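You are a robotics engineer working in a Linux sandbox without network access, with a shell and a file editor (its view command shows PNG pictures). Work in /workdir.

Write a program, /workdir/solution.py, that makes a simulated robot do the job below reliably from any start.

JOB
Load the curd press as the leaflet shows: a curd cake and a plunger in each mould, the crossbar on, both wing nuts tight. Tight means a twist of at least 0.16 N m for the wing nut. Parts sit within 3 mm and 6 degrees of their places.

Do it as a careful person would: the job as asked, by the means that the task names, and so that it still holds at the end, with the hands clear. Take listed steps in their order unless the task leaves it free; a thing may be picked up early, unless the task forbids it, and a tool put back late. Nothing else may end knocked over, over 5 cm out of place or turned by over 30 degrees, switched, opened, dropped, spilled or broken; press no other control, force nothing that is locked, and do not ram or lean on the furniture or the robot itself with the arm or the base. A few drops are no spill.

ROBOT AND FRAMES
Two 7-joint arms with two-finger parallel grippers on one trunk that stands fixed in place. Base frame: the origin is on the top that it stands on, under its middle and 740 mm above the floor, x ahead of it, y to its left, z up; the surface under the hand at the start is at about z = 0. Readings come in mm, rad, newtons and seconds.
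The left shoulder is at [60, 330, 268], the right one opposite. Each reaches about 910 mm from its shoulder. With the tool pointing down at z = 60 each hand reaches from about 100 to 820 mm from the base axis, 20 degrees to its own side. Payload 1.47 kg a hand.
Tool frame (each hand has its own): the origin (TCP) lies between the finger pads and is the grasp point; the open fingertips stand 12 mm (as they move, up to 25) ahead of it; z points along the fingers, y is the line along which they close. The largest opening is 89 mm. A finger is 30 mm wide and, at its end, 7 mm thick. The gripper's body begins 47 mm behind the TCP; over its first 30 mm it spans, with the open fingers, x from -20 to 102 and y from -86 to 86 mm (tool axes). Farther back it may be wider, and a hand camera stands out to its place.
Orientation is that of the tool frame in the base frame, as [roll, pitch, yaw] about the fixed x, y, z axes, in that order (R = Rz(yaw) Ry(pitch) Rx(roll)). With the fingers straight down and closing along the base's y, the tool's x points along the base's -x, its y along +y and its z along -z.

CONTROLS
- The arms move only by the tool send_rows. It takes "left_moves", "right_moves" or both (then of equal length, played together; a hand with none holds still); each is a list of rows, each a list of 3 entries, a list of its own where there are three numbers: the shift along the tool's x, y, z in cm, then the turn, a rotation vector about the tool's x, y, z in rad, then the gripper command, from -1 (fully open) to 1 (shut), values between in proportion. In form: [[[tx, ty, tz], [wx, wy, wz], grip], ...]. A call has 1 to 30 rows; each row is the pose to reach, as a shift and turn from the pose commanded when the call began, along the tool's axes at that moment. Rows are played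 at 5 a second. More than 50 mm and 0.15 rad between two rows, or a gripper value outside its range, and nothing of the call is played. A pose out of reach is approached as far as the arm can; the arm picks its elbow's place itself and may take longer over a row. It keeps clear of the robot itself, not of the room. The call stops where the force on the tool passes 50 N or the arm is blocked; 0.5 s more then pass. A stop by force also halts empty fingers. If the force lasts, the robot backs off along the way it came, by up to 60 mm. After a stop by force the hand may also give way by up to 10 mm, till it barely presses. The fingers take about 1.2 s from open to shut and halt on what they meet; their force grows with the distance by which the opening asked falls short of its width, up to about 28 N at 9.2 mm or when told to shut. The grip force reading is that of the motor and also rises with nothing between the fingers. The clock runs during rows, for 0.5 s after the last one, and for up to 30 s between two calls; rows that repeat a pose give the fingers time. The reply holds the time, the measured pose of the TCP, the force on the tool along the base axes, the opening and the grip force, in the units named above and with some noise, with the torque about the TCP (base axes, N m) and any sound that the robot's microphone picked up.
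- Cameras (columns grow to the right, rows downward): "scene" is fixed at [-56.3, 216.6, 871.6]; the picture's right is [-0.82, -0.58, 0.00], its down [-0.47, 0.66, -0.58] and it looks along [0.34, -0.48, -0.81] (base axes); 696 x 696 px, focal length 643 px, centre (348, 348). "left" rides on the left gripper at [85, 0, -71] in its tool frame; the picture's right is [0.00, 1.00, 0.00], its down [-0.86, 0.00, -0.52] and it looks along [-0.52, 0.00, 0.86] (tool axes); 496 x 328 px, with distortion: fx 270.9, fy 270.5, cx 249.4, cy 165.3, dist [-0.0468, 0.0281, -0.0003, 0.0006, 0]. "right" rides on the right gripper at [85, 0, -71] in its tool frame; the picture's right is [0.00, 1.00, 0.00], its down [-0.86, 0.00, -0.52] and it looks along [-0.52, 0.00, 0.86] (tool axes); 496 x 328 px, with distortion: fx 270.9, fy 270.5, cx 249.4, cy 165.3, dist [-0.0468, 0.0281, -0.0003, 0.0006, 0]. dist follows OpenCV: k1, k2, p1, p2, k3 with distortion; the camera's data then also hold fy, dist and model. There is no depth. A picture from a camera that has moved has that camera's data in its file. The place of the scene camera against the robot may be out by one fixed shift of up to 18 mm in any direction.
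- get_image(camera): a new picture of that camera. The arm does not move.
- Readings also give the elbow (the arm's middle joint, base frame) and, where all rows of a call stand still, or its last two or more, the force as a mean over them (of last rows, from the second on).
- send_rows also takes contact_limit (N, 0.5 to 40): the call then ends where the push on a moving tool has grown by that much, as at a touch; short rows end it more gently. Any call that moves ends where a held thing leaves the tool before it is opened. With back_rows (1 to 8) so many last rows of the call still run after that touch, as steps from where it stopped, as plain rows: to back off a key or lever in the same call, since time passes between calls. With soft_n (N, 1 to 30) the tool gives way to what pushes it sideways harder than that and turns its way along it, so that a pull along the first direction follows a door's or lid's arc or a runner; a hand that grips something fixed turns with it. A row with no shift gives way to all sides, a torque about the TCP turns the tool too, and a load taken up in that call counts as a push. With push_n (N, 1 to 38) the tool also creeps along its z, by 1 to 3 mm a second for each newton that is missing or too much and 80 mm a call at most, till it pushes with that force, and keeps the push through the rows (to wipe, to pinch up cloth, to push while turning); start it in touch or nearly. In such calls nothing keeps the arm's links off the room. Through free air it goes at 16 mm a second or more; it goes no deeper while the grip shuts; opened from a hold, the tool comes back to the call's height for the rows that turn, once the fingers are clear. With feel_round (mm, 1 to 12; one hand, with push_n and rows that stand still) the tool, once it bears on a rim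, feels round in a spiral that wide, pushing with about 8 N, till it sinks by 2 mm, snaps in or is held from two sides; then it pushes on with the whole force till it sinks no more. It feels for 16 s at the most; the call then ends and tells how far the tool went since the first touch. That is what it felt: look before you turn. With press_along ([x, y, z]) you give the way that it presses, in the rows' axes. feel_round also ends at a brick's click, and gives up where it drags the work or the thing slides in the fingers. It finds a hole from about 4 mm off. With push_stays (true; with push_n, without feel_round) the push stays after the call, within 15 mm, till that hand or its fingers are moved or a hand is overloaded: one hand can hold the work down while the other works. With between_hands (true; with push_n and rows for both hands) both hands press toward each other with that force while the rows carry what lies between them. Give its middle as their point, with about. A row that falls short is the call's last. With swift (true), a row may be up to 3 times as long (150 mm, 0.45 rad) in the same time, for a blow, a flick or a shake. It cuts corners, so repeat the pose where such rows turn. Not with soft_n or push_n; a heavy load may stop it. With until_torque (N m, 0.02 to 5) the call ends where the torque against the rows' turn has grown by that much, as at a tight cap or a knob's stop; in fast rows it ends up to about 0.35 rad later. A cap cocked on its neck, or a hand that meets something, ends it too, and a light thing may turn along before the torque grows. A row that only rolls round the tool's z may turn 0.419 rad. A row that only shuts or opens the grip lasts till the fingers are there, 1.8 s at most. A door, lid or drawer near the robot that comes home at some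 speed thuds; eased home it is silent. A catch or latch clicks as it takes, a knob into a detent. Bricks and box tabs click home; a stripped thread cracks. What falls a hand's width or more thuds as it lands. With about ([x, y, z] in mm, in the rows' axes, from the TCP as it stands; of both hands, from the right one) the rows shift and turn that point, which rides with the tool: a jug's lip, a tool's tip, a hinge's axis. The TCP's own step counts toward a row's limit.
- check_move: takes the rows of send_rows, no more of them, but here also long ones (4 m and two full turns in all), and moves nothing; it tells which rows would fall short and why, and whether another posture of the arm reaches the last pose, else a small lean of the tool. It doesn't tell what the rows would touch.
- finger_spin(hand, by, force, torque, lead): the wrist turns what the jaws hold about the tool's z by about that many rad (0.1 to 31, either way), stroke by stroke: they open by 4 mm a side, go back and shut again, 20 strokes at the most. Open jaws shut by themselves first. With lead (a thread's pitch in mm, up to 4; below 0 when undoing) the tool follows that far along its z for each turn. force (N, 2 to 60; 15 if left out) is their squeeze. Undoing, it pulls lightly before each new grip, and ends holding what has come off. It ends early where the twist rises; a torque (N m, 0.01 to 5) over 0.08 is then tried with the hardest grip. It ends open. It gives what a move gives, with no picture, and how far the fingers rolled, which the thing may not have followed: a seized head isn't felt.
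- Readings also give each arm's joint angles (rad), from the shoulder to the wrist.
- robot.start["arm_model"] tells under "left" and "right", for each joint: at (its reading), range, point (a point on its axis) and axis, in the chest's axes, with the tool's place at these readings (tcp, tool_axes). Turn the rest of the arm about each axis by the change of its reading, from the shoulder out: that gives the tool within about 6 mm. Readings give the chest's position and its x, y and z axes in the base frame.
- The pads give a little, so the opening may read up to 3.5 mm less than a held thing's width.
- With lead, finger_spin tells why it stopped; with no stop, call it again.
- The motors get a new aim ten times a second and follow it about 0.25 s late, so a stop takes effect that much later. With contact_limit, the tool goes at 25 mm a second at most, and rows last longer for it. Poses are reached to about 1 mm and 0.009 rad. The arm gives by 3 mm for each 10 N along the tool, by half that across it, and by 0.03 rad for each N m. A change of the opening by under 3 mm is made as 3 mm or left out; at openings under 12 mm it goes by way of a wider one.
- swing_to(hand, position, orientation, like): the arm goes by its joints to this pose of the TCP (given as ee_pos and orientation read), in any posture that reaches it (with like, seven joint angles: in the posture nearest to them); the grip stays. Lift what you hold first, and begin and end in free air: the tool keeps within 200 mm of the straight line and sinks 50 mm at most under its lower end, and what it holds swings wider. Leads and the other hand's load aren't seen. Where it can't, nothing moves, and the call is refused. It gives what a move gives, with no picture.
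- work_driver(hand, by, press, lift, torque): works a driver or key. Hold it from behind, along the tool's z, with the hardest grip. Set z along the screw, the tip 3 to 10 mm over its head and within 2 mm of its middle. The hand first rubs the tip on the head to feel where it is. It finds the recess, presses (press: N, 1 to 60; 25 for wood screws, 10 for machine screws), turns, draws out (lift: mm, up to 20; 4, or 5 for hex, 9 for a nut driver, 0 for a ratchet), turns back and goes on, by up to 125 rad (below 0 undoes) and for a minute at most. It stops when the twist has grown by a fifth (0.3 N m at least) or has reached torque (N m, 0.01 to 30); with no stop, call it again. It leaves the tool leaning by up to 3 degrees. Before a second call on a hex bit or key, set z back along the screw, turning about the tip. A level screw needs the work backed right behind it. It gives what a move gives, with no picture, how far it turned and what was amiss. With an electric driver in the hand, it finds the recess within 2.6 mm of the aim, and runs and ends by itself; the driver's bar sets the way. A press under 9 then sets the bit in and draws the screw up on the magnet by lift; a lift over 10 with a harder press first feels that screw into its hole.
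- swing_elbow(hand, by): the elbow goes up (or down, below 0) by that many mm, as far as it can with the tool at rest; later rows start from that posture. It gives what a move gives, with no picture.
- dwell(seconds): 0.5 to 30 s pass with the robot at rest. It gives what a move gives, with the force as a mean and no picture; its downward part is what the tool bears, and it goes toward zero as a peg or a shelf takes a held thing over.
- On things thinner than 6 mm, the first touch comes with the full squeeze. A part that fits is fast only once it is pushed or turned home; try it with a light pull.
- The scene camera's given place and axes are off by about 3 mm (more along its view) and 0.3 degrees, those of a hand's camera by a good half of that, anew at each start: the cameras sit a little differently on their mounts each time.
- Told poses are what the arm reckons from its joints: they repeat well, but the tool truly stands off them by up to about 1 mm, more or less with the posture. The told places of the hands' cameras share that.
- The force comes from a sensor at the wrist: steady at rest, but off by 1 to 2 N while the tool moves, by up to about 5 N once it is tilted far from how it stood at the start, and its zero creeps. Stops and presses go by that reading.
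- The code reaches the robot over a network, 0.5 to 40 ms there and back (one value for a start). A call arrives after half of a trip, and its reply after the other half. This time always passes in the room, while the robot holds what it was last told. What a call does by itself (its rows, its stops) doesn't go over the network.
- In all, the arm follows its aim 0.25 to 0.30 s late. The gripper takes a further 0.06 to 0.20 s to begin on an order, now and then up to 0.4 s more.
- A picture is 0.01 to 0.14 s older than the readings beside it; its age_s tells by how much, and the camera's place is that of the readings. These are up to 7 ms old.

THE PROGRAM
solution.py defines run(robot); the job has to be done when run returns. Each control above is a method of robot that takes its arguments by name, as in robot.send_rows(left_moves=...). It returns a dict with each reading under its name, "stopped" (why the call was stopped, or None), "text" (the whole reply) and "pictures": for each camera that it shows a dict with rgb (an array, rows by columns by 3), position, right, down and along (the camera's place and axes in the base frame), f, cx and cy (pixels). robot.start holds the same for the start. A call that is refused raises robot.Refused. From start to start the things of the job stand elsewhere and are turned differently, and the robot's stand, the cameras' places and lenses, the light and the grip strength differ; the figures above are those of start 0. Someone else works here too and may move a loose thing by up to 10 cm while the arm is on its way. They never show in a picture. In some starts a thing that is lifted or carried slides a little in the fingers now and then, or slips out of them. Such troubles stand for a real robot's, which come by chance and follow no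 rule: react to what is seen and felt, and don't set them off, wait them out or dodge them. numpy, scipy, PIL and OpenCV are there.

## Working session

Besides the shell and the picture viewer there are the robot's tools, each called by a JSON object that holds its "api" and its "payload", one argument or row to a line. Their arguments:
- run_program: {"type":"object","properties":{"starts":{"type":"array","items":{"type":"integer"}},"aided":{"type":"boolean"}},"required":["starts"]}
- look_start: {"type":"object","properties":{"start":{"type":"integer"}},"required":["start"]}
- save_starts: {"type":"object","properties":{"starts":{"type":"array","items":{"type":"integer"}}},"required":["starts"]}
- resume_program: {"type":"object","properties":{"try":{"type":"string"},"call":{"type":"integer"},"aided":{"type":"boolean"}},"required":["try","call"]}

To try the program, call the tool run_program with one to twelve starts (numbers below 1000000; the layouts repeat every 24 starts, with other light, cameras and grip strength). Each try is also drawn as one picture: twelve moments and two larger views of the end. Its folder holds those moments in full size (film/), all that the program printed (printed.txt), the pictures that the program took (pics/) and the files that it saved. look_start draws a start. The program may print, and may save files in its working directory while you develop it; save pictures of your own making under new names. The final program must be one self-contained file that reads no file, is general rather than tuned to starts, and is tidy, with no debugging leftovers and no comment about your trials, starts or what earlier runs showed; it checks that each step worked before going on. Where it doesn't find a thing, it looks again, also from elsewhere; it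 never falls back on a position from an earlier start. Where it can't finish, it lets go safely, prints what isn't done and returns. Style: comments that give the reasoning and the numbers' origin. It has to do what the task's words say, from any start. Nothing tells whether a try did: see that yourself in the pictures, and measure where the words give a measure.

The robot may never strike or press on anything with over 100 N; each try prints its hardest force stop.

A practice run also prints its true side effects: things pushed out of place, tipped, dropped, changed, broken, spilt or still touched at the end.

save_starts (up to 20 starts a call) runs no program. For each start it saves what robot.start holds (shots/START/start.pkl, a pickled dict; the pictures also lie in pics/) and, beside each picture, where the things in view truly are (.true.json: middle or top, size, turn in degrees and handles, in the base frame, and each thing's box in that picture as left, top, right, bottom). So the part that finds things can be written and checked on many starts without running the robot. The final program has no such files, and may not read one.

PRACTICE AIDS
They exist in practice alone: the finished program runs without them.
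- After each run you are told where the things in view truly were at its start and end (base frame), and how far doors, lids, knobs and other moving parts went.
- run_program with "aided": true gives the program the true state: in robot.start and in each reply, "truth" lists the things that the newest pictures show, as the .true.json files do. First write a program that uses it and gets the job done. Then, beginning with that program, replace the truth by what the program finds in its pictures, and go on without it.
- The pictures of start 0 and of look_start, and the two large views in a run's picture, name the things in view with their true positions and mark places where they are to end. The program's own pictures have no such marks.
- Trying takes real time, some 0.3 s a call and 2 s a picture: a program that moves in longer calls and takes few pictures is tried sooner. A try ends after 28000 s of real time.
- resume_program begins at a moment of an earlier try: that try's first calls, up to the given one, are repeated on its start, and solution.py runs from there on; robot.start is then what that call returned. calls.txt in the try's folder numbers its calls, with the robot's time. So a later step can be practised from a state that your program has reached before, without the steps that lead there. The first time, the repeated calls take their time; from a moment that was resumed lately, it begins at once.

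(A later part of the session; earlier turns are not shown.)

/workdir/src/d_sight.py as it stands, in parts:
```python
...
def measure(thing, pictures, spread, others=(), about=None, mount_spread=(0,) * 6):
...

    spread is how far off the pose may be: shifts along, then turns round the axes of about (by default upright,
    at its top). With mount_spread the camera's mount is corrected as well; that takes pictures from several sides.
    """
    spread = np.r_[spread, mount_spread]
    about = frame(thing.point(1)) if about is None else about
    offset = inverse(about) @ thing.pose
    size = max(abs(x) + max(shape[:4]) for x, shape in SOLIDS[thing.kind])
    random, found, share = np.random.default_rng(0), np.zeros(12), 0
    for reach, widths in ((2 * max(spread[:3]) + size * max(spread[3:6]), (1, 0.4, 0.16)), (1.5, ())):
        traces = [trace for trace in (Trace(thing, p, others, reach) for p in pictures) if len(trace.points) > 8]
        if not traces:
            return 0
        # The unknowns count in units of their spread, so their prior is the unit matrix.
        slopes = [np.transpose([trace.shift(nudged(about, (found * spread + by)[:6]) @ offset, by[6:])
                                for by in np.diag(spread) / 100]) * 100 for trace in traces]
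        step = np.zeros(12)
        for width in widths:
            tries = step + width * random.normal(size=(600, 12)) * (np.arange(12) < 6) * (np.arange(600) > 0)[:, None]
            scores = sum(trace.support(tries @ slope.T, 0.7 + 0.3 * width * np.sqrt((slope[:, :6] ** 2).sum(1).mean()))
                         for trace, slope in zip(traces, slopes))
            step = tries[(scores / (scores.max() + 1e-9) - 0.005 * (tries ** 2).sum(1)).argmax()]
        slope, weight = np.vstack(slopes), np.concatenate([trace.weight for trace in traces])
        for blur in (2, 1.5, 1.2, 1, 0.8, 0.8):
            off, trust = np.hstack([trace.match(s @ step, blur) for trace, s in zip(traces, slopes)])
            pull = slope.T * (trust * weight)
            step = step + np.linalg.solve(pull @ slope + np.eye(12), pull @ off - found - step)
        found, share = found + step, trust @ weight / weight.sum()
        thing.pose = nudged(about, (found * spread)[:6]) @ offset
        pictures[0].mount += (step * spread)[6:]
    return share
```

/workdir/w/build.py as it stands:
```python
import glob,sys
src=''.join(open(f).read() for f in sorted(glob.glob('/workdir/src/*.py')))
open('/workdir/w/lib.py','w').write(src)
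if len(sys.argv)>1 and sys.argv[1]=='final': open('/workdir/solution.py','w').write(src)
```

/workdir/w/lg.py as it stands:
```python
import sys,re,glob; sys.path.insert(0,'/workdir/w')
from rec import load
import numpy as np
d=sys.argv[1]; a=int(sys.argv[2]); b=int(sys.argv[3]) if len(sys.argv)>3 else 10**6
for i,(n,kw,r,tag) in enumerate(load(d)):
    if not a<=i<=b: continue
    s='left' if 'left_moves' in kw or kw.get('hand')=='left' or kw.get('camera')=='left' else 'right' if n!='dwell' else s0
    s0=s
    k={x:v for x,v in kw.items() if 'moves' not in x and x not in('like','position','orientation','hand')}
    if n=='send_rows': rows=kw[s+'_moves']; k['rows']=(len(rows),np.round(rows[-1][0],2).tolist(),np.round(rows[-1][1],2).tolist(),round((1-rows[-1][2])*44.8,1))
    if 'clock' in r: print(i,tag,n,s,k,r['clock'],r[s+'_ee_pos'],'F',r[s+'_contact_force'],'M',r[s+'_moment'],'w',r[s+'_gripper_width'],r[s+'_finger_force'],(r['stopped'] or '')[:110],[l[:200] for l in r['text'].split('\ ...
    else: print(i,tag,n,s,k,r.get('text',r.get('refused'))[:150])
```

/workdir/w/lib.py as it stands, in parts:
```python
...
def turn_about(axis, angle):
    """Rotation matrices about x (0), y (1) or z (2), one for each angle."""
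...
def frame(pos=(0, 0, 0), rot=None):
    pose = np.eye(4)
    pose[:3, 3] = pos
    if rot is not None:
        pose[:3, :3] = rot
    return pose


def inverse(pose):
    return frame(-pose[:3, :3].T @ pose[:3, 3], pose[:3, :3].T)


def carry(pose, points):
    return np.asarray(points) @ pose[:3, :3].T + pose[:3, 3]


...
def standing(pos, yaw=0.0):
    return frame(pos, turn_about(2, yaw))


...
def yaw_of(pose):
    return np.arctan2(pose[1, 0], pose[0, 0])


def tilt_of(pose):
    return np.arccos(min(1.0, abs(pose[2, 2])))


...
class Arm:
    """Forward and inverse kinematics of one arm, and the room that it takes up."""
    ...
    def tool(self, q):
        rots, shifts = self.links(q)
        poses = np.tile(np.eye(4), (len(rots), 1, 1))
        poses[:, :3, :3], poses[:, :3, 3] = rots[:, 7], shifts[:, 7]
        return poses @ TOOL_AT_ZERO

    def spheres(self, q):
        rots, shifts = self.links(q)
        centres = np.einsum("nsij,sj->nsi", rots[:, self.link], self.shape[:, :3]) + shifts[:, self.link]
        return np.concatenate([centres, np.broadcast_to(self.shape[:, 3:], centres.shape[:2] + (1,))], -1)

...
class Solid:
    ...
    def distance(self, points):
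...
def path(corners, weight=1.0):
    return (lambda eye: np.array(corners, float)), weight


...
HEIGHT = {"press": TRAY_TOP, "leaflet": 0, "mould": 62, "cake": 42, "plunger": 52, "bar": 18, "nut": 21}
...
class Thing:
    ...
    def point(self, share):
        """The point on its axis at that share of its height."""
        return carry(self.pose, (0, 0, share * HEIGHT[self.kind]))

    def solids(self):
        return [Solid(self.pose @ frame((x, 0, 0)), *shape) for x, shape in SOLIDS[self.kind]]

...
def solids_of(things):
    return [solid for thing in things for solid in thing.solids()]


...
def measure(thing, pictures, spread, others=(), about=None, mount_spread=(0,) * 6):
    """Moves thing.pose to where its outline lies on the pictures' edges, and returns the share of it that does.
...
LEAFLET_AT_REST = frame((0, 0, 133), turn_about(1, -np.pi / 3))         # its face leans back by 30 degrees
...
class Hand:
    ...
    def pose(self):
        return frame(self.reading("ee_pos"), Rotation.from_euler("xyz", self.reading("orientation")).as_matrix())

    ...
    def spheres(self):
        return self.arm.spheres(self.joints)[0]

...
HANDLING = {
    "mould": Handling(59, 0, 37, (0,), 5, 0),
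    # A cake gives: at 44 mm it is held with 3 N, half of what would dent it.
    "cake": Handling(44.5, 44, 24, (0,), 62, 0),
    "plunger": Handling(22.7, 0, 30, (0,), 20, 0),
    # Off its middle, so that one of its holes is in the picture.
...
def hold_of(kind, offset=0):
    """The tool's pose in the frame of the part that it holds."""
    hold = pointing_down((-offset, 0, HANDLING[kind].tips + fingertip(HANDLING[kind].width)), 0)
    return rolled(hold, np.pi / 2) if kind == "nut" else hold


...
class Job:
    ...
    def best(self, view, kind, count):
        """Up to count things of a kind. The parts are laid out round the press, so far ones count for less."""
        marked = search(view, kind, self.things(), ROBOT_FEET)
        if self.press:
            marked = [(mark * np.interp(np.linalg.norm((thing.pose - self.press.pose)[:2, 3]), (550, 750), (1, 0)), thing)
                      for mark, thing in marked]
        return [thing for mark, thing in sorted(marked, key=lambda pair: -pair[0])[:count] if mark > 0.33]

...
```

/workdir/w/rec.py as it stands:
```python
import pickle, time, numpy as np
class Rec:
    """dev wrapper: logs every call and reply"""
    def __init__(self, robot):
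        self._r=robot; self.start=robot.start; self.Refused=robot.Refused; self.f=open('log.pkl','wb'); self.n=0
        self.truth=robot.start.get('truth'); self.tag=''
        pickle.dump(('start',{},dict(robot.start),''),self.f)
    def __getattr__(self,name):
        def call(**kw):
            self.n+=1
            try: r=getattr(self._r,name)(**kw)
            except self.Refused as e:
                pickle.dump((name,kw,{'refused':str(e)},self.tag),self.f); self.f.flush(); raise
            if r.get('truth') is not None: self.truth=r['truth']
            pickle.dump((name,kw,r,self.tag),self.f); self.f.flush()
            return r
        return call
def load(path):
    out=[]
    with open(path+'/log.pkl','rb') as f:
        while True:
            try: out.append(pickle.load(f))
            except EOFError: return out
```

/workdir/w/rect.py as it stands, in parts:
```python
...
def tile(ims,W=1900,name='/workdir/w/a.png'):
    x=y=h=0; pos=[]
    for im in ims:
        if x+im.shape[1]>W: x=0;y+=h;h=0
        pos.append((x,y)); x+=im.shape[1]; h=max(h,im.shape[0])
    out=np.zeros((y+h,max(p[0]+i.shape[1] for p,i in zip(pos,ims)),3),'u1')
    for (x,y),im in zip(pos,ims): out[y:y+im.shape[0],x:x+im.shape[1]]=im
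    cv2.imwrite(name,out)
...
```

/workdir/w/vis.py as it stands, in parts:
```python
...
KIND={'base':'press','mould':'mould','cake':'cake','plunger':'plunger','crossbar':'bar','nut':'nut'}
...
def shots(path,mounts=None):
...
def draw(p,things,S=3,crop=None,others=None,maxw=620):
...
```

```bash
cd /workdir && grep -h calibrate runs/033_*/dev.txt | grep mount | sed -E 's/ +/ /g' | cut -c1-200; cat runs/033_start11/printed.txt | head -20
```

```text
[42 68s r118] calibrate press n4 sh0.77 [244.3 -257.5 0. ] d[-2.1 1.5 0. ] t0.0 y-79.4 | err[1.3 0.5 0. ] t0 y-79.0 mount [1.2 0.8 0.2 -1.8 2. 0.5]
[41 67s r124] calibrate press n4 sh0.54 [205.6 -247.7 0. ] d[2.2 -1.7 0. ] t0.0 y-85.0 | err[0.6 -0.7 0. ] t0 y-85.0 mount [-0.3 0.1 0.8 1.1 -6.6 -3.4]
[42 66s r115] calibrate press n4 sh0.46 [206.9 -247.5 0. ] d[-1.2 3.6 0. ] t0.0 y86.8 | err[1.9 0.5 0. ] t0 y-93.0 mount [-1.7 -1.5 0.5 -5.4 6.6 4.2]
[43 70s r129] calibrate press n4 sh0.59 [230.5 -254.1 0. ] d[-0.7 -3.7 0. ] t0.0 y84.8 | err[0.5 -0.1 0. ] t0 y-95.0 mount [0.1 -4.1 -2.2 -4.7 1.4 1. ]
[43 67s r114] calibrate press n4 sh0.79 [223.8 -254.2 0. ] d[-1.4 0.3 0. ] t0.0 y-90.0 | err[-1.2 0.8 0. ] t0 y-90.0 mount [0.8 -0.9 -1.1 -2.5 1.5 0.6]
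[61 83s r137] calibrate press n4 sh0.75 [240.1 -252.2 -0. ] d[0.2 1.1 0. ] t0.0 y-76.8 | err[1.1 2.8 0. ] t0 y-77.0 mount [0.3 -0.7 -2.6 -0.7 0. -0.4]
[41 59s r81] calibrate press n4 sh0.76 [203.2 158.3 0. ] d[-0.7 1. 0. ] t0.0 y-24.8 | err[-0.8 0.3 0. ] t0 y-25.0 mount [1.6 -1.3 -5.4 -4.1 2. 0.6]
[41 66s r123] calibrate press n4 sh0.79 [216.8 -256.6 0. ] d[-2.7 0.8 0. ] t0.0 y-87.4 | err[0.8 0.4 0. ] t0 y-87.0 mount [1.4 -0.5 -2.2 -2.1 1.8 0.4]
[41 64s r92] calibrate press n4 sh0.75 [278. -268.8 0. ] d[-0.7 -1.3 0. ] t0.0 y-89.5 | err[1. -0.8 0. ] t0 y-89.0 mount [-1.1 -0.6 0.6 2.8 3.2 2.4]
[61 83s r138] calibrate press n4 sh0.76 [193.9 -262. 0. ] d[2. -1. 0.] t0.0 y-87.1 | err[0.9 -1. 0. ] t0 y-87.0 mount [-0.8 0.6 -1.3 -1.7 6.5 4. ]
[40 65s r98] calibrate press n4 sh0.82 [212. -247.8 0. ] d[-0. 0.9 0. ] t0.0 y87.4 | err[0. -0.8 0. ] t0 y-92.0 mount [-1.4 0.1 -2.3 -2. 2.1 1.3]
[56 84s r136] calibrate press n4 sh0.77 [198.1 -242.7 0. ] d[1.9 1.9 0. ] t0.0 y-89.8 | err[1.1 0.3 0. ] t0 y-90.0 mount [-3.5 0.9 2.1 -1.1 4.5 4.8]
mould: the mould sits askew in the fingers
mould: the mould slipped out
cake: the cake is not where it was
cake: the right hand did not get through to [ 196. -299.  138.]
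cake: the right hand did not get through to [ 194. -308.  128.]
plunger: the right arm was stopped (right hand): the held thing left the tool; the commanded pose is now the measured one
plunger: no plunger is in reach
plunger: no plunger is in reach
plunger: no plunger is in reach
plunger: no plunger is in reach
plunger: no plunger is in reach
Not done: plunger, bar, nut, nut.
clock 1147.8 real 1408
```

```bash
cd /workdir && cat > w/cal2.py <<'EOF'
import sys; sys.path.insert(0,'/workdir/w')
from vis import *
name=sys.argv[1]
P=shots(name); C=[p for p in P if p.tag=='calibrate'][:4]
T=[t for t in C[0].things if t.kind=='press'][0]
tp=[t for p in C for t in p.truth if t['name'].endswith('base')][0]; print(tp)
others=[t for t in C[0].things if t.kind!='press']
press=Thing('press',standing(tp['centre'][:2]+[0],np.radians(tp['yaw'])))
for it in range(4):
    sh=measure(press,C,(3,3,0,0,0,.01) if it==0 else (1,1,0,0,0,.005),solids_of(others),None,(2,)*3+(.004,)*3)
    print(sh,press.pose[:3,3],np.degrees(yaw_of(press.pose)),C[0].mount*[1,1,1,1e3,1e3,1e3])
    if it==0: ims=[draw(p,[press],S=2,others=others+[press],maxw=800) for p in C]
tile(ims,W=1600)
EOF
python3 w/cal2.py 033_start11
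```

```text
{'name': 'curd press base', 'centre': [205.0, -248.0, 75.0], 'size': [250.0, 120.0, 150.0], 'yaw': -93.0, 'tilt': 0, 'foot_top_z': [0.0, 150.0]}
0.465229204896463 [ 206.86 -247.6     0.  ] -93.24908018221541 [-1.77 -1.37  0.37 -5.46  6.89  4.2 ]
0.7824237751636456 [ 205.09 -249.47    0.  ] -93.08689440071723 [ 1.5   0.25  1.86 -4.61  3.03  2.97]
0.7870104194288596 [ 205.09 -249.47    0.  ] -93.09907665948107 [ 1.67  0.24  1.88 -4.63  2.52  3.  ]
0.7873723466374433 [ 205.09 -249.47    0.  ] -93.11587548938854 [ 1.71  0.24  1.88 -4.63  2.35  3.24]
```

View /workdir/w/a.png

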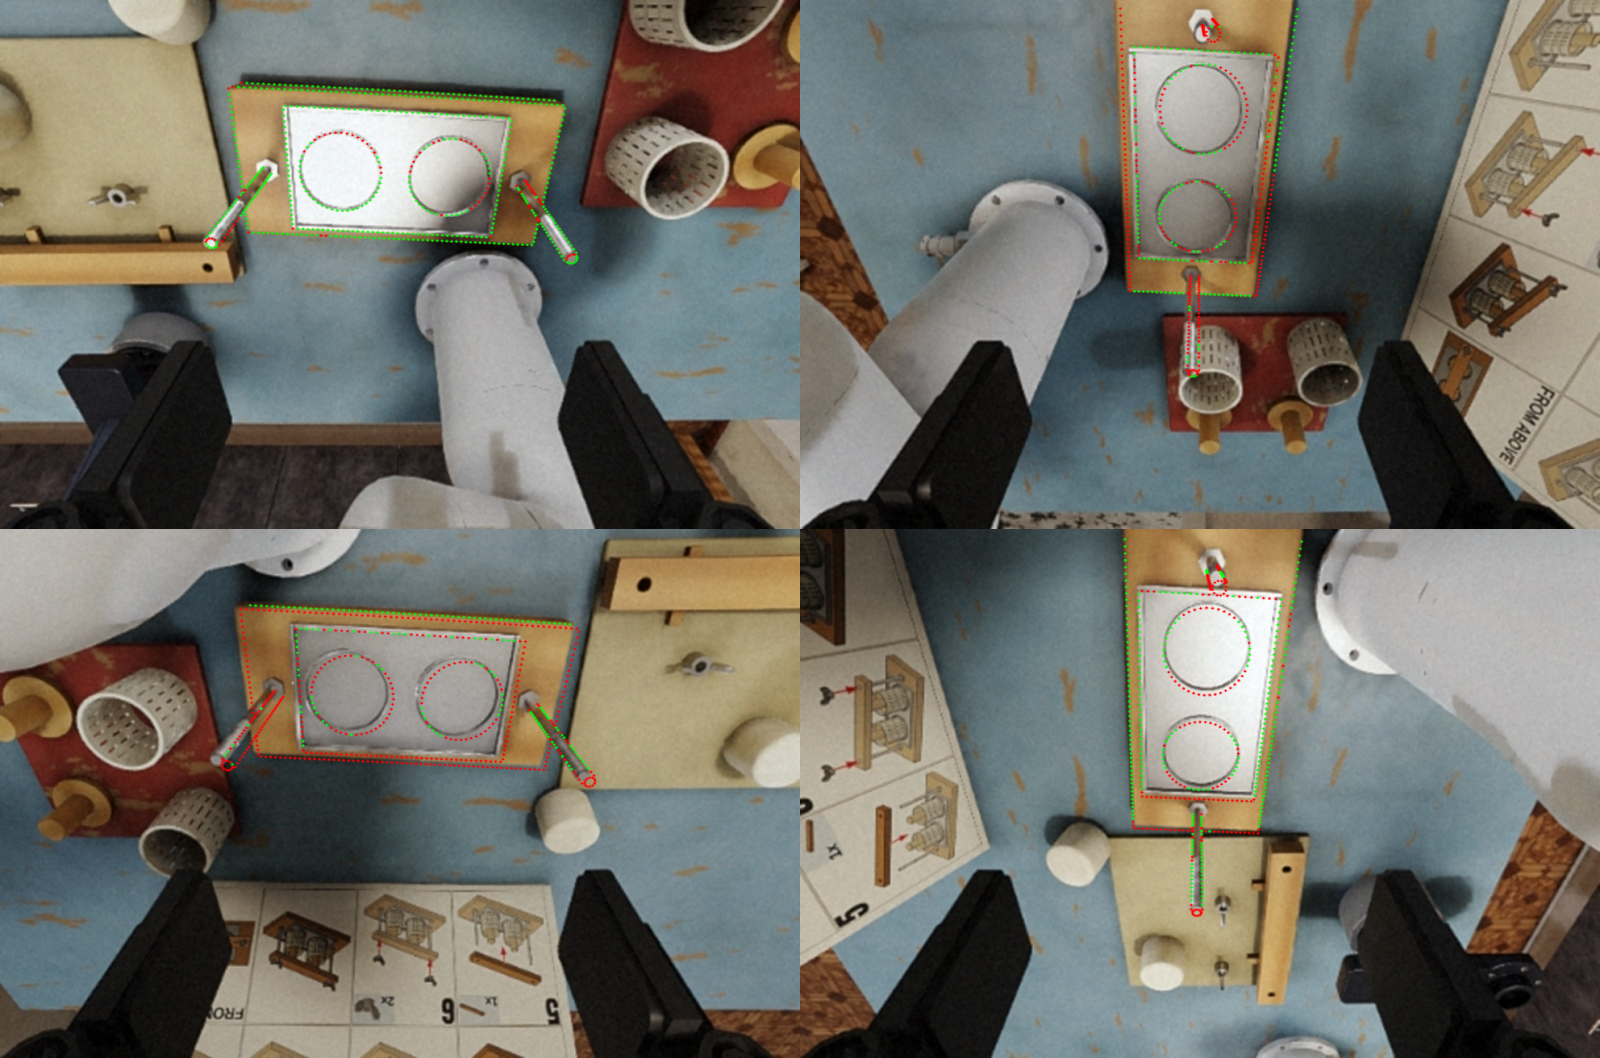

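```bash
cd /workdir && grep -n "take\|EVENT" runs/033_start11/dev.txt | grep -v cake | sed -n 1,60p | sed -E 's/ +/ /g; s/ r[0-9]+\]/]/' | cut -c1-150; python3 w/lg.py runs/033_start11 520 526 | cut -c1-330
```

```text
5:[49 73s] take mould n2 sh0.77 [331.4 -444. 10.9] d[0.5 -0.2 0. ] t0.0 y-90.0 | err[2.4 -3. 0.9] t0 y-60.0
16:[89 132s] take mould n2 sh0.90 [330. -439.4 10.6] d[-0.2 -0. -0. ] t0.0 y60.0 | err[-2. 1.6 0.6] t0 y-58.0
35:[118 171s] take mould n2 sh0.76 [217.6 -447.1 11.1] d[0.1 0.2 0. ] t0.0 y30.0 | err[-0.4 2.9 1.1] t0 y0.0
37:[123 180s] EVENT fetch mould send_rows [] stopped in row 5 (right hand): the held thing left the tool; the commanded pose [ 217.8 -447.1 176. ] 29.
43:[156 229s] take mould n2 sh0.89 [215.9 -442.1 10.9] d[0.3 0.1 0.1] t0.0 y-30.0 | err[2.9 0.9 0.9] t0 y-4.0
105:[232 330s] take mould n2 sh0.67 [210.4 -206. 26.7] d[0.6 -0.5 0.3] t0.0 y-48.3 | err[3.4 -1. 0.7] t0 y-22.0
222:[467 645s] take mould n2 sh0.72 [202.4 -290.3 26.4] d[0.2 0.7 0.3] t0.0 y42.1 | err[-1.6 1.7 0.4] t0 y68.0
232:[487 674s] take plunger n2 sh0.70 [314.8 -549. 10.8] d[0.2 0. -0.2] t0.0 y-60.0 | err[2.8 -1. 0.8] t0 y0.0
253:[516 713s] take plunger n2 sh0.76 [220.9 -548.5 10.8] d[0.2 0. -0.3] t0.0 y-60.0 | err[2.9 -0.5 0.8] t0 y0.0
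259:[524 726s] EVENT put plunger swing_to ['heard: thud'] stopped (right hand): the held thing left the tool; the commanded pose is now th [ 258.7 -39
520 fetch plunger send_rows right {'rows': (6, [0.0, 0.0, -3.0], [0.0, 0.0, 0.0], 0.0)} 720.8 [221.1, -548.6, 95.5] F [0.2, 0.0, -0.1] M [0.0, 0.04, -0.02] w 22.7 28.1  
521 fetch plunger send_rows right {'rows': (8, [0.0, 0.0, -14.42], [0.0, 0.0, 0.0], 0.0)} 722.9 [220.8, -548.3, 239.9] F [0.0, 0.3, -0.5] M [-0.03, 0.01, -0.02] w 22.7 27.2  
522 put plunger dwell right {'seconds': 0.5} 724.0 [220.8, -548.4, 239.8] F [0.1, 0.2, -0.4] M [-0.03, 0.02, -0.01] w 22.7 28.1  
523 put plunger get_image right {'camera': 'right'} taken
524 put plunger swing_to right {} 726.4 [258.7, -399.7, 244.5] F [-0.2, -0.8, -0.5] M [0.09, -0.03, -0.02] w 0.0 20.4 stopped (right hand): the held thing left the tool; the commanded pose is now the measured one ['heard: thud']
525 clear_hand send_rows right {'rows': (1, [0.0, 0.0, 0.0], [0.0, 0.0, 0.0], 14.0)} 727.5 [258.6, -401.1, 244.5] F [0.2, 0.0, 0.1] M [0.0, 0.05, -0.01] w 14.0 0.0  
526 survey swing_to right {} 729.1 [257.5, -443.2, 336.7] F [-0.1, 0.3, -0.2] M [-0.04, -0.01, -0.02] w 14.0 0.1  
```

```bash
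cd /workdir && for s in 0 2 5 10 14; do echo == $s; grep -B2 -A1 "line {'contact_limit': 3} short" runs/033_start$s/dev.txt | grep -B2 -A1 "line.* 1[67][0-9]\.[0-9]*\] goal" | grep -v "^--\|place press" | grep -A2 -B0 "held nut" | grep -v "^--" | sed -E 's/ +/ /g; s/ r[0-9]+\]/]/' | cut -c1-140; done; python3 w/inh.py 033_start5 nut;  python3 w/inh.py 033_start0 nut; python3 w/inh.py 033_start2 nut; python3 w/inh.py 033_start14 nut; python3 w/inh.py 033_start10 nut
```

```text
== 0
[431 597s] held nut n1 sh0.64 [263.1 -355.2 160.1] d[-0.2 0.2 -0.1] t0.3 y131.0 | err[1.2 -0.2 -0.4] t2 y129.0 w41.6 inhand[0.7 0.2 30.1]
[433 602s] line {'contact_limit': 3} short 3.0 [ 261.9 -356.4 175.3] goal [ 262.4 -356.1 172.4] F [-0.7 -0.7 0.2] stopped in row 11 (right h
[438 606s] check nut n1 sh0.65 [263. -355.6 145.8] d[0.3 0.2 0.5] t1.1 y129.2 | err[1.9 0.2 0.3] t0 y129.0
[539 790s] held nut n1 sh0.72 [224.7 -159.3 160.5] d[-0.6 -0. 0.6] t0.7 y-79.4 | err[0.5 0.6 1. ] t0 y101.0 w42.0 inhand[-0.3 0.1 29.4]
[541 794s] line {'contact_limit': 3} short 3.8 [ 225.6 -159.7 175.7] goal [ 225.7 -159.7 171.9] F [-0.5 -0.9 0.7] stopped in row 9 (right ha
[546 798s] check nut n1 sh0.65 [226. -159.5 145.8] d[0. -0.2 0.5] t0.5 y-79.2 | err[0.9 0.5 0.3] t0 y101.0
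== 2
[390 521s] held nut n1 sh0.66 [262.5 -350.9 159.9] d[-0.5 -0.4 -0.2] t0.4 y118.0 | err[0.5 1. 0.4] t0 y-62.0 w41.6 inhand[-0.9 -0.6 30.9]
[392 524s] line {'contact_limit': 3} short 3.4 [ 264.4 -351.5 176.4] goal [ 264. -351.5 173. ] F [-0.3 -0.1 0.3] stopped in row 10 (right ha
[397 528s] check nut n1 sh0.57 [262.9 -350.7 145.1] d[0.2 0.9 -0.2] t0.9 y118.2 | err[0.8 1.1 -0.4] t0 y-62.0
[486 697s] held nut n1 sh0.70 [217.5 -155.5 160.1] d[1. 0. -0.] t1.6 y-92.4 | err[1.3 1.6 -0.4] t0 y88.0 w42.1 inhand[-0.7 1. 31.4]
[488 701s] line {'contact_limit': 3} short 3.4 [ 216.7 -156.3 176.6] goal [ 216.5 -156.6 173.2] F [0.3 0.1 0.5] stopped in row 10 (right han
[493 706s] check nut n1 sh0.70 [217.1 -155.6 145. ] d[-0. 1.3 -0.3] t0.5 y-91.9 | err[1. 1.5 -0.5] t0 y88.0
== 5
[621 869s] held nut n1 sh0.69 [278.9 -368.9 160. ] d[0.1 0.8 -0.7] t1.2 y-74.0 | err[0.7 -0.9 -1.5] t1 y-74.0 w41.6 inhand[-1.8 -1.2 30. ]
[623 873s] line {'contact_limit': 3} short 2.2 [ 277.1 -368.2 174.4] goal [ 276.6 -368.5 172.3] F [-1.4 -0.4 2.2] stopped in row 11 (right h
[628 878s] check nut n1 sh0.67 [278.5 -369.2 144.8] d[-0.3 -0.3 -0.5] t0.4 y-74.5 | err[0.5 -1.2 -0.7] t0 y-74.0
== 10
[398 542s] held nut n1 sh0.64 [216.3 -348. 160.8] d[0.6 -0. 0.5] t0.6 y125.7 | err[1.2 -2.1 0.3] t0 y125.0 w41.6 inhand[1.8 2.7 30.4]
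[400 546s] line {'contact_limit': 3} short 5.2 [ 213.1 -347.2 178.2] goal [ 213.2 -347. 173. ] F [-0.4 -0.7 -0.2] stopped in row 9 (right ha
[405 550s] check nut n1 sh0.51 [215. -348.7 145.4] d[-0.2 -2. 0.1] t0.6 y125.4 | err[1.1 -1.6 -0.1] t0 y125.0
== 14
[361 492s] held nut n1 sh0.74 [239.4 -154.5 160.9] d[-0.3 -0.2 0.2] t0.4 y9.6 | err[0.4 -1.6 0.4] t1 y-170.0 w41.8 inhand[1.3 0.3 28. ]
[363 495s] line {'contact_limit': 3} short 5.2 [ 239.8 -152.5 175.8] goal [ 239.6 -152.9 170.7] F [ 0.1 0.9 -0.5] stopped in row 9 (right ha
[368 500s] check nut n1 sh0.71 [239.7 -154.7 145.3] d[0. -0.2 0. ] t0.4 y8.8 | err[-0.3 -0.7 -0.2] t0 y-171.0
[470 690s] held nut n1 sh0.66 [221.1 -352.6 160.7] d[-0.5 0.1 -0. ] t1.2 y55.7 | err[1.3 -0.7 0.2] t0 y-125.0 w41.8 inhand[1.1 -0.3 26.4]
[472 694s] line {'contact_limit': 3} short 2.6 [ 220.3 -352.8 172.1] goal [ 220.1 -352.8 169.6] F [0.2 0.9 0.2] stopped in row 10 (right han
[477 698s] check nut n1 sh0.64 [221.1 -353. 145.4] d[-0.3 0.7 0.1] t1.3 y55.1 | err[0.2 -0.2 -0.1] t0 y-125.0
033_start5 615:n z215 (-1,18) | 618:n z215 (-0,18) t1 | 621:n z190 (-1,18) t1 | 712:n z216 (0,20) | 715:n z216 (-0,20) | 718:n z192 (0,19)
033_start0 425:n z215 (-0,19) t1 | 428:n z214 (-0,19) t2 | 431:n z190 (-0,19) t2 | 533:n z215 (0,19) | 536:n z215 (0,20) | 539:n z190 (0,20)
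033_start2 384:n z215 (-2,20) | 387:n z216 (-2,21) | 390:n z191 (-2,21) | 479:n z215 (-0,20) | 483:n z216 (0,21) | 486:n z192 (1,20)
033_start14 355:n z215 (0,17) | 358:n z214 (1,18) t1 | 361:n z189 (-0,18) t1 | 463:n z215 (0,17) | 467:n z212 (-0,16) | 470:n z187 (-0,16)
033_start10 392:n z215 (1,20) | 395:n z215 (1,20) | 398:n z191 (2,20)
```

```bash
cd /workdir && cat w/refs.py; python3 w/refs.py 033 2>&1 | cut -c1-420 | head -50
```

```text
import sys,glob; sys.path.insert(0,'w')
from rec import load
from lib import *
np.set_printoptions(precision=2,suppress=True,linewidth=200)
for d in sorted(glob.glob('runs/'+sys.argv[1]+'_*')):
    L=load(d); st=L[0][2]; last=st; seen=set()
    for i,(n,kw,r,tag) in enumerate(L):
        if 'refused' in r and n=='swing_to':
            s=kw['hand']; a=Arm(s,st); q0=np.array(last[s+'_joint angles']); q1=np.array(kw['like']); key=tuple(q1.round(1))
            if key in seen: continue
            seen.add(key); q=np.linspace(q0,q1,12); T=a.tool(q)[:,:3,3]
            u=unit(T[-1]-T[0]); dev=np.linalg.norm((T-T[0])-np.outer((T-T[0])@u,u),axis=1).max()
            print(d[5:],i,tag,s,q0,q1,'own',a.own_gap(a.spheres(q)).round(),'stop',a.stop_gap(q).min().round(2),'dev',dev.round(),'sink',(min(T[0,2],T[-1,2])-T[:,2].min()).round(),T[0].round(),T[-1].round(),r['refused'][:60])
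        if 'clock' in r: last=r
033_start2 23 survey right [-0.78 -0.81  1.31  1.64  1.16  1.47 -1.  ] [-1.64 -0.48  0.28  1.92  0.13  1.68 -1.37] own [ 55.  76.  88. 105. 123. 143. 163. 177. 185. 193. 202. 210.] stop 1.22 dev 279.0 sink 0.0 [270. 215. 379.] [ 170. -640.  418.] it found no way there; nothing moved
033_start4 435 clear_hand right [ 2.31  1.35 -2.69  3.06 -2.29 -1.35  1.71] [ 1.91  0.47 -1.71  1.94 -2.66 -1.31  2.67] own [ 11.  18.  23.  30.  41.  56.  73.  91. 110. 129. 149. 168.] stop 0.1 dev 31.0 sink 0.0 [ 195. -226.  168.] [ 338. -146.  263.] it found no way there; nothing moved
033_start6 23 survey right [-0.79 -0.81  1.31  1.64  1.16  1.47 -1.  ] [-1.64 -0.48  0.28  1.92  0.13  1.68 -1.37] own [ 55.  76.  88. 104. 123. 142. 162. 177. 185. 193. 202. 210.] stop 1.21 dev 279.0 sink 0.0 [270. 215. 378.] [ 170. -640.  418.] it found no way there; nothing moved
033_start8 243 put cake right [ 1.51 -0.41 -0.68  2.37  1.02  0.31 -2.19] [ 1.57 -0.66 -0.57  2.6   1.93 -0.74 -2.39] own [224. 216. 208. 201. 194. 187. 181. 175. 170. 165. 160. 156.] stop 0.56 dev 44.0 sink 0.0 [413.  61. 356.] [ 395. -150.  265.] it found no way there; nothing moved
033_start8 280 put cake right [ 0.99 -0.33 -0.33  2.28  1.03  0.49 -2.23] [ 1.16 -0.56 -0.45  2.43  1.88 -0.4  -2.42] own [245. 241. 237. 232. 228. 223. 219. 215. 211. 208. 205. 203.] stop 0.64 dev 54.0 sink 0.0 [452.  26. 386.] [ 487. -169.  350.] it found no way there; nothing moved
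033_start8 317 put cake right [ 0.99 -0.34 -0.33  2.28  1.02  0.49 -2.23] [ 1.16 -0.56 -0.44  2.43  1.88 -0.41 -2.42] own [246. 241. 237. 232. 227. 223. 218. 214. 211. 207. 204. 202.] stop 0.64 dev 54.0 sink 0.0 [451.  27. 387.] [ 486. -168.  351.] it found no way there; nothing moved
```

```bash
cd /workdir && cat > w/t1.py <<'EOF'
import sys; sys.path.insert(0,'/workdir/w')
from vis import *
L=load('/workdir/runs/033_start8'); st=L[0][2]; a=Arm('right',st)
lf=[t for n,kw,r,tag in L for t in (r.get('truth') or []) if 'leaflet' in t['name']][0]; print(lf)
leaf=Thing('leaflet',standing(lf['centre'][:2]+[0],np.radians(lf['yaw']))@LEAFLET_AT_REST)
for i in (241,242,243,278,279,280):
    n,kw,r,tag=L[i]
    if n!='swing_to': print(i,n); continue
    q=np.array(kw['like']); sp=a.spheres(q)[0]; T=a.tool(q)[0]
    print(i,'refused' in r,q,T[:3,3],'z axis',T[:3,2],'gap',(leaf.solids()[0].distance(sp[:,:3])-sp[:,3]).min(), r.get('right_joint angles'))
EOF
python3 w/t1.py; grep -m1 survey runs/033_start8/dev.txt | cut -c1-200
```

```text
{'name': 'curd press leaflet', 'centre': [485.0, -266.0, 133.0], 'size': [420.0, 193.0, 265.0], 'yaw': -91.0, 'tilt': 0, 'foot_top_z': [0.0, 265.0]}
241 get_image
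242 False [ 1.5  -0.4  -0.67  2.36  1.02  0.32 -2.18] [413.82  60.76 356.13] z axis [ 0.19  0.85 -0.49] gap 153.79532155334522 [1.511, -0.407, -0.677, 2.365, 1.021, 0.307, -2.187]
243 True [ 1.57 -0.66 -0.57  2.6   1.93 -0.74 -2.39] [ 395.15 -150.01  265.32] z axis [ 0.63  0.32 -0.71] gap 111.40303320186592 None
278 get_image
279 False [ 1.02 -0.34 -0.35  2.28  1.02  0.48 -2.23] [451.57  26.85 386.07] z axis [ 0.27  0.81 -0.52] gap 154.86328086973566 [0.995, -0.333, -0.33, 2.281, 1.03, 0.489, -2.227]
280 True [ 1.16 -0.56 -0.45  2.43  1.88 -0.4  -2.42] [ 486.82 -168.59  350.12] z axis [ 0.77  0.39 -0.5 ] gap 129.0426694884309 None
[24 29s r47] survey [('press', [212.0, -249.0, 0.0], 0), ('leaflet', [465.0, -268.0, 136.0], 60), ('bar', [142.0, 44.0, 14.0], 8), ('mould', [204.0, -450.0, 8.0], 0), ('mould', [310.0, -455.0, 8.0], 0
```

```bash
cd /workdir && cat > w/t2.py <<'EOF'
import sys,glob,pickle,os; sys.path.insert(0,'/workdir/w')
from rec import load
from lib import *
np.set_printoptions(precision=2,suppress=True,linewidth=200)
tot=0
for d in sorted(glob.glob('runs/03*'))+sorted(glob.glob('runs/02[0-9]*')):
    if not os.path.exists(d+'/log.pkl'): continue
    try: L=load(d)
    except Exception as e: continue
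    st=L[0][2]; last=st
    for i,row in enumerate(L):
        n,kw,r=row[:3]; tag=row[3] if len(row)>3 else ''
        if n=='swing_to' and 'like' in kw:
            s=kw['hand']; q0=np.array(last[s+'_joint angles']); q1=np.array(kw['like']); tot+=1
            if q0[5]*q1[5]<0:
                a=Arm(s,st); T=a.tool(np.linspace(q0,q1,12))
                print(d[5:],i,tag,'REF' if 'refused' in r else 'ok',q0[4:6],q1[4:6],'tilt',np.degrees(np.arccos(-T[[0,5,-1],2,2])).round(),'w',last[s+'_gripper_width'])
        if 'clock' in r: last=r
print(tot)
EOF
python3 w/t2.py | awk '{k=$3" "$4" "$5; if (c[$3$4]++<7) print}' | cut -c1-150 | tail -50
```

```text
033_start0 45 fetch mould ok [1.   0.66] [ 1.82 -0.33] tilt [74. 87. 73.] w 72.8
033_start0 723  ok [-1.5  -0.42] [-0.63  0.65] tilt [78. 91. 75.] w 67.6
033_start10 34 calibrate ok [1.06 0.61] [ 1.96 -0.41] tilt [74. 88. 74.] w 88.9
033_start10 421  ok [-1.71 -0.33] [-0.71  0.69] tilt [75. 87. 72.] w 67.5
033_start11 35 calibrate ok [1.09 0.61] [ 1.97 -0.41] tilt [75. 89. 75.] w 88.8
033_start11 579 survey ok [ 2.09 -0.46] [1.12 0.24] tilt [73. 86. 79.] w 14.0
033_start14 46 fetch mould ok [0.97 0.67] [ 1.77 -0.32] tilt [77. 90. 73.] w 72.7
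033_start14 342 fetch nut ok [ 2.75 -1.15] [1.61 0.01] tilt [ 0. 47. 73.] w 54.4
033_start14 450 fetch nut ok [-0.59  0.43] [-1.55 -0.46] tilt [51. 66. 66.] w 54.4
033_start14 559  ok [-1.59 -0.42] [-0.7   0.67] tilt [76. 89. 73.] w 68.4
033_start17 46 fetch mould ok [1.   0.66] [ 1.84 -0.34] tilt [73. 87. 74.] w 72.8
033_start17 503  ok [ 2.13 -0.21] [1.24 0.78] tilt [63. 71. 55.] w 88.8
033_start2 64 fetch mould ok [0.96 0.62] [ 1.79 -0.37] tilt [74. 87. 74.] w 72.9
033_start2 571  ok [-1.53 -0.39] [-0.63  0.66] tilt [77. 90. 74.] w 68.9
033_start3 73 fetch mould ok [1.25 0.43] [ 2.   -0.45] tilt [60. 72. 63.] w 72.4
033_start3 218 survey ok [ 1.98 -0.5 ] [1.02 0.24] tilt [74. 88. 82.] w 58.8
033_start3 224 fetch cake ok [0.72 0.25] [ 1.61 -0.55] tilt [78. 87. 71.] w 62.8
033_start3 307  ok [ 2.   -0.15] [1.12 0.78] tilt [68. 71. 54.] w 86.0
033_start4 44 fetch mould ok [0.91 0.66] [ 1.74 -0.36] tilt [75. 89. 75.] w 72.9
033_start4 546  ok [-2.03 -0.23] [-1.22  0.8 ] tilt [ 92. 100.  76.] w 86.2
033_start5 44 fetch mould ok [0.92 0.56] [ 1.75 -0.39] tilt [72. 84. 71.] w 72.9
033_start5 183 fetch cake ok [ 2.1  -0.56] [1.38 0.38] tilt [38. 50. 49.] w 62.7
033_start5 745 fetch nut ok [1.85 0.43] [ 2.3  -0.37] tilt [120. 109.  77.] w 54.5
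033_start5 863  ok [ 1.17 -0.78] [0.87 0.05] tilt [92. 85. 70.] w 67.7
033_start6 54 calibrate ok [1.   0.62] [ 1.94 -0.42] tilt [75. 90. 76.] w 88.8
033_start6 458  ok [ 2.09 -0.22] [1.24 0.78] tilt [63. 70. 55.] w 88.4
033_start8 33 calibrate ok [1.09 0.6 ] [ 1.96 -0.42] tilt [75. 89. 75.] w 88.8
033_start8 224 fetch cake ok [ 2.14 -0.5 ] [1.45 0.12] tilt [44. 58. 65.] w 62.8
033_start8 243 put cake REF [1.02 0.31] [ 1.93 -0.74] tilt [61. 63. 45.] w 45.2
033_start8 280 put cake REF [1.03 0.49] [ 1.88 -0.4 ] tilt [59. 69. 60.] w 45.2
033_start8 317 put cake REF [1.02 0.49] [ 1.88 -0.41] tilt [59. 69. 60.] w 45.2
033_start8 354 put cake REF [1.02 0.48] [ 1.88 -0.41] tilt [59. 69. 60.] w 45.2
033_start8 391 put cake REF [1.02 0.48] [ 1.88 -0.41] tilt [59. 69. 60.] w 45.2
033_start8 428 put cake REF [1.02 0.47] [ 1.87 -0.41] tilt [60. 69. 59.] w 44.8
033_start9 45 calibrate ok [1.07 0.61] [ 1.95 -0.42] tilt [75. 90. 75.] w 88.8
033_start9 183  ok [ 2.07 -0.24] [1.06 0.73] tilt [74. 81. 61.] w 88.8
028_start1 233 survey ok [-1.9 -0.3] [-1.28  0.73] tilt [84. 93. 81.] w 71.2
029_start1 884  ok [-1.82 -0.8 ] [-1.13  0.04] tilt [61. 82. 93.] w 67.2
029_start13 132 fetch cake ok [ 2.19 -0.55] [1.85 0.37] tilt [40. 48. 60.] w 62.4
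029_start7 135 fetch cake ok [1.58 0.14] [ 2.04 -0.6 ] tilt [94. 80. 55.] w 62.4
029_start7 167 fetch plunger ok [ 1.87 -0.38] [0.97 0.4 ] tilt [57. 67. 57.] w 41.6
029_start7 230 fetch bar ok [0.6  0.61] [ 1.6  -0.36] tilt [67. 78. 65.] w 46.3
029_start7 463  ok [ 0.39 -0.09] [0.32 0.81] tilt [69. 52. 33.] w 68.5
2084
```

```bash
cd /workdir && cp -r src src_033 && python3 - <<'EOF'
import re
p='src/d_sight.py'; s=open(p).read()
s=s.replace("""    random, found, share = np.random.default_rng(0), np.zeros(12), 0
""","""    random, found, share, whole = np.random.default_rng(0), np.zeros(12), 0, 0
""")
s=s.replace("* (np.arange(12) < 6) * (np.arange(600) > 0)[:, None]","* (spread > 0) * (np.arange(600) > 0)[:, None]")
s=s.replace("0.7 + 0.3 * width * np.sqrt((slope[:, :6] ** 2).sum(1).mean())","0.7 + 0.3 * width * np.sqrt((slope ** 2).sum(1).mean())")
s=s.replace("""        found, share = found + step, trust @ weight / weight.sum()
""","""        whole = max(whole, weight.sum())      # a pose must not gain by hiding its faint edges
        found, share = found + step, trust @ weight / whole
""")
s+='''

def measure_likeliest(thing, pictures, guesses, others, about=None):
    """Measure from each guess (pose, spread, doubt), and keep the fit whose share less its doubt is the best."""
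    fits = []
    for pose, spread, doubt in guesses:
        thing.pose = pose
        share = measure(thing, pictures, spread, others, about)
        fits.append((share - doubt, share, thing.pose))
    _, share, thing.pose = max(fits, key=lambda fit: fit[0])
    return share
'''
open(p,'w').write(s)
EOF
python3 w/build.py; cat > w/cal3.py <<'EOF'
import sys,glob,time; sys.path.insert(0,'/workdir/w')
from vis import *
import pickle
out={}
for d in sorted(glob.glob('/workdir/runs/033*')):
    name=d.split('/')[-1]
    P=shots(name); C=[p for p in P if p.tag=='calibrate'][:4]
    tp=[t for p in C for t in p.truth if t['name'].endswith('base')][0]
    others=[t for t in C[0].things if t.kind!='press']; rng=np.random.default_rng(1); s=name
    for trial in range(3):
        C[0].mount[:]=0; t0=time.time()
        press=Thing('press',standing(np.r_[tp['centre'][:2]+rng.normal(0,2.5,2),0],np.radians(tp['yaw']+rng.normal(0,.5))))
        shs=[measure(press,C,(k*3,k*3,0,0,0,k*.01),solids_of(others),None,(2*k,)*3+(.004*k,)*3) for k in (1,1,.5)]
        s+=f" {np.array(shs)}"
    out[name]=(C[0].side,C[0].mount.copy())
    print(s,press.pose[:2,3]-tp['centre'][:2],(C[0].mount*[1,1,1,1e3,1e3,1e3]).round(1),round(time.time()-t0,1))
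pickle.dump(out,open('/workdir/w/mounts033.pkl','wb'))
EOF
python3 w/cal3.py
```

```text
033_start0 [0.77 0.77 0.77] [0.77 0.77 0.77] [0.77 0.77 0.77] [1.31 0.45] [ 1.   0.8  0.3 -1.9  3.  -1.1] 0.3
033_start10 [0.76 0.76 0.76] [0.76 0.76 0.76] [0.76 0.76 0.76] [ 1.34 -0.22] [-2.6 -1.   0.3  0.6 -1.8 -0.2] 0.3
033_start11 [0.79 0.79 0.79] [0.79 0.79 0.79] [0.79 0.79 0.79] [ 0.09 -1.48] [ 1.5  0.2  1.9 -4.6  3.2  1.8] 0.3
033_start14 [0.78 0.78 0.78] [0.78 0.78 0.79] [0.78 0.78 0.78] [ 0.37 -0.09] [-0.6 -1.8 -1.4  5.6  3.4  1.3] 0.3
033_start17 [0.79 0.8  0.8 ] [0.79 0.8  0.8 ] [0.79 0.8  0.8 ] [-1.17  0.84] [ 0.7 -0.9 -1.1 -2.7  1.8  0.2] 0.3
033_start2 [0.75 0.75 0.75] [0.75 0.75 0.75] [0.75 0.75 0.75] [1.15 2.83] [ 0.3 -0.8 -2.6 -0.8 -0.3 -0.1] 0.3
033_start3 [0.76 0.76 0.76] [0.76 0.76 0.76] [0.76 0.76 0.76] [-0.85  0.31] [ 1.7 -1.4 -5.5 -4.4  1.6  1.3] 0.3
033_start4 [0.78 0.79 0.79] [0.78 0.79 0.79] [0.78 0.79 0.79] [0.85 0.36] [ 1.3 -0.5 -2.2 -2.2  2.3 -0.5] 0.3
033_start5 [0.75 0.75 0.75] [0.75 0.75 0.75] [0.75 0.75 0.75] [ 0.97 -0.82] [-1.3 -0.6  0.6  2.9  4.   1.5] 0.3
033_start6 [0.76 0.76 0.76] [0.76 0.76 0.76] [0.76 0.76 0.76] [ 0.95 -0.96] [-1.   0.6 -1.3 -1.7  7.5  3. ] 0.3
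033_start8 [0.81 0.82 0.82] [0.81 0.82 0.82] [0.81 0.82 0.82] [ 0.05 -0.82] [-1.6  0.1 -2.3 -2.1  3.1 -0.1] 0.3
033_start9 [0.77 0.77 0.77] [0.77 0.77 0.77] [0.77 0.77 0.77] [1.11 0.3 ] [-3.6  0.9  2.1 -1.2  4.9  4.8] 0.3
```

```bash
cd /workdir && cat > w/held.py <<'EOF'
# offline test of see_held
import sys,glob,time,pickle,collections; sys.path.insert(0,'/workdir/w')
from vis import *
M=pickle.load(open('/workdir/w/mounts033.pkl','rb'))
def cases():
    for name,(side,mount) in M.items():
        P=shots(name,{s:mount.copy() for s in ('left','right')}); world={}
        for p in P:
            if not p.tag.startswith('put') or p.side!=side: continue
            k=p.tag.split()[1]
            if abs(p.width-HANDLING[k].width)>4: continue
            T=[t for t in p.truth if KIND.get(t['name'].split()[-1])==k]
            if not T: continue
            t=min(T,key=lambda t:np.linalg.norm(p.tool[:3,3]-t['centre'])); c=carry(inverse(p.tool),t['centre'])
            if np.linalg.norm(c)>90 or abs(t['tilt']-np.degrees(tilt_of(p.tool)))>2.5: continue
            if k=='cake' and p.tool[2,3]<130: continue
            rot=inverse(hold_of(k))[:3,:3]
            ih=frame(c-rot@(0,0,HEIGHT[k]/2),rot)
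            others=[o for o in p.things if np.linalg.norm(o.point(.5)-t['centre'])>8]
            yield name,p,k,ih,others
def guesses(kind,tool,in_hand):
    twist={"bar":0.01,"nut":0.05}.get(kind,0); pose=tool@in_hand
    zs=1.5 if kind=='cake' else 0.2
    return [(pose,(1,.4,zs,0,.02*(kind=='bar'),twist),0),(tool@frame((0,0,8))@in_hand,(1,.4,6,0,.02*(kind=='bar'),twist),.05),(pose,(2,.4,3,0,.2,twist),.1)]
if __name__=='__main__':
    rng=np.random.default_rng(0); R=collections.defaultdict(list)
    for name,p,k,ih,others in cases():
        for mode in ('same','slid','pivot'):
            prior=frame((rng.normal(0,.7),0,rng.normal(0,.5)))@ih
            if mode=='slid': prior=frame((0,0,-rng.uniform(5,15)))@prior
            if mode=='pivot':
                if k not in('cake',): continue
                g=frame((0,0,13)); prior=g@frame(rot=turn_about(1,rng.choice([-1,1])*rng.uniform(.2,.4)))@inverse(g)@prior
            th=Thing(k,None)
            if k=='cake': th.squash=np.array([1,(p.width+1)/50,1])
            sh=measure_likeliest(th,[p],guesses(k,p.tool,prior),solids_of(others),p.tool)
            got=inverse(p.tool)@th.pose; e=(got-ih)[:3,3]; t=np.degrees(tilt_of(got))
            R[k,mode].append([*e,t,sh])
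            if (np.abs(e).max()>3.2 or t>3) and mode=='same': print(name,p.call,k,mode,e,round(t),round(sh,2))
    for key,v in R.items():
        v=np.array(v); print(key,len(v),'mean',v.mean(0),'sd',v.std(0),'bad',((abs(v[:,:3]).max(1)>3.2)|(v[:,3]>5)).sum(),'minshare',v[:,4].min().round(2))
EOF
python3 w/held.py
```

```text
('mould', 'same') 70 mean [-0.49  0.19 -0.14  0.01  0.77] sd [0.84 0.76 0.36 0.04 0.06] bad 0 minshare 0.63
('mould', 'slid') 70 mean [-0.4   0.18 -0.21  0.02  0.78] sd [0.8  0.75 0.43 0.1  0.05] bad 0 minshare 0.68
('cake', 'same') 128 mean [-0.2  -0.05  0.55  0.1   0.54] sd [1.08 0.81 0.61 0.44 0.08] bad 0 minshare 0.38
('cake', 'slid') 128 mean [-0.17 -0.04  0.53  0.32  0.55] sd [1.18 0.81 0.68 0.9  0.08] bad 1 minshare 0.38
('cake', 'pivot') 128 mean [-0.96  0.03  2.71  7.63  0.49] sd [5.34 0.72 7.4  6.69 0.1 ] bad 62 minshare 0.16
('plunger', 'same') 34 mean [0.01 0.11 0.05 0.   0.65] sd [0.86 0.94 0.47 0.   0.07] bad 0 minshare 0.46
('plunger', 'slid') 34 mean [0.04 0.11 0.09 0.14 0.67] sd [0.77 0.95 0.6  0.44 0.07] bad 0 minshare 0.5
('bar', 'same') 14 mean [-0.15 -0.16 -0.29  0.57  0.79] sd [0.42 0.88 0.8  0.59 0.1 ] bad 0 minshare 0.58
('bar', 'slid') 14 mean [-0.13 -0.31 -2.3   0.3   0.84] sd [0.68 0.93 5.49 0.23 0.06] bad 3 minshare 0.71
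('nut', 'same') 27 mean [ 0.42 -0.1  -0.03  0.    0.69] sd [1.02 1.02 0.5  0.   0.03] bad 0 minshare 0.62
('nut', 'slid') 27 mean [ 0.09 -0.04 -0.25  0.    0.67] sd [0.68 0.98 2.85 0.   0.1 ] bad 1 minshare 0.22
```

```bash
cd /workdir && cat > w/t3.py <<'EOF'
from held import *
rng=np.random.default_rng(0); ims=[]
for name,p,k,ih,others in cases():
    if k not in('bar',): continue
    for dz in (7,14):
        prior=frame((0,0,-dz))@ih; s=f'{name} {p.call} {dz} x{ih[0,3]:.0f}'; shs=[]; ths=[]
        for pose,spread,doubt in guesses(k,p.tool,prior):
            th=Thing(k,pose); sh=measure(th,[p],spread,solids_of(others),p.tool); got=inverse(p.tool)@th.pose
            s+=f" | {sh:.2f} {(got-ih)[:3,3].round(1)} t{np.degrees(tilt_of(got)):.0f}"; shs.append(sh-doubt); ths.append(th)
        if abs((inverse(p.tool)@ths[np.argmax(shs)].pose-ih)[2,3])>2:
            print(s)
            if len(ims)<3: ims.append(draw(p,[ths[np.argmax(shs)]],S=2,maxw=530))
tile(ims,W=1600)
EOF
cd w && python3 t3.py
```

```text
033_start0 392 7 x31 | 0.68 [ 0.7 -0.2 -7.9] t2 | 0.69 [0.2 1.3 0. ] t1 | 0.58 [ 2.8  0.4 -7.4] t5
033_start14 331 7 x32 | 0.84 [ 0.2 -1.4 -7.4] t1 | 0.77 [ 0.3  0.1 -0.2] t1 | 0.77 [-0.  -1.4 -7.2] t1
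033_start14 331 14 x32 | 0.84 [  0.1   0.2 -14. ] t0 | 0.77 [ 0.2  0.1 -0.3] t1 | 0.86 [  0.2   0.2 -13.5] t1
033_start2 361 7 x29 | 0.78 [ 0.2 -0.5 -7.8] t1 | 0.83 [0.1 1.1 0.4] t0 | 0.71 [ 1.6 -0.1 -5.9] t5
033_start2 361 14 x29 | 0.75 [ -0.3   0.3 -13.3] t1 | 0.84 [0.  1.1 0.4] t0 | 0.91 [-0.  -0.7 -8.9] t0
033_start5 592 7 x29 | 0.61 [-0.1  0.3 -6.9] t0 | 0.58 [ 0.3 -0.9 -0.4] t1 | 0.64 [ 0.3 -0.3 -9.3] t1
033_start5 592 14 x29 | 0.82 [  0.   -1.5 -14.2] t0 | 0.67 [-0.1 -1.2  1.2] t0 | 0.81 [ -0.1  -1.5 -14.4] t0
```

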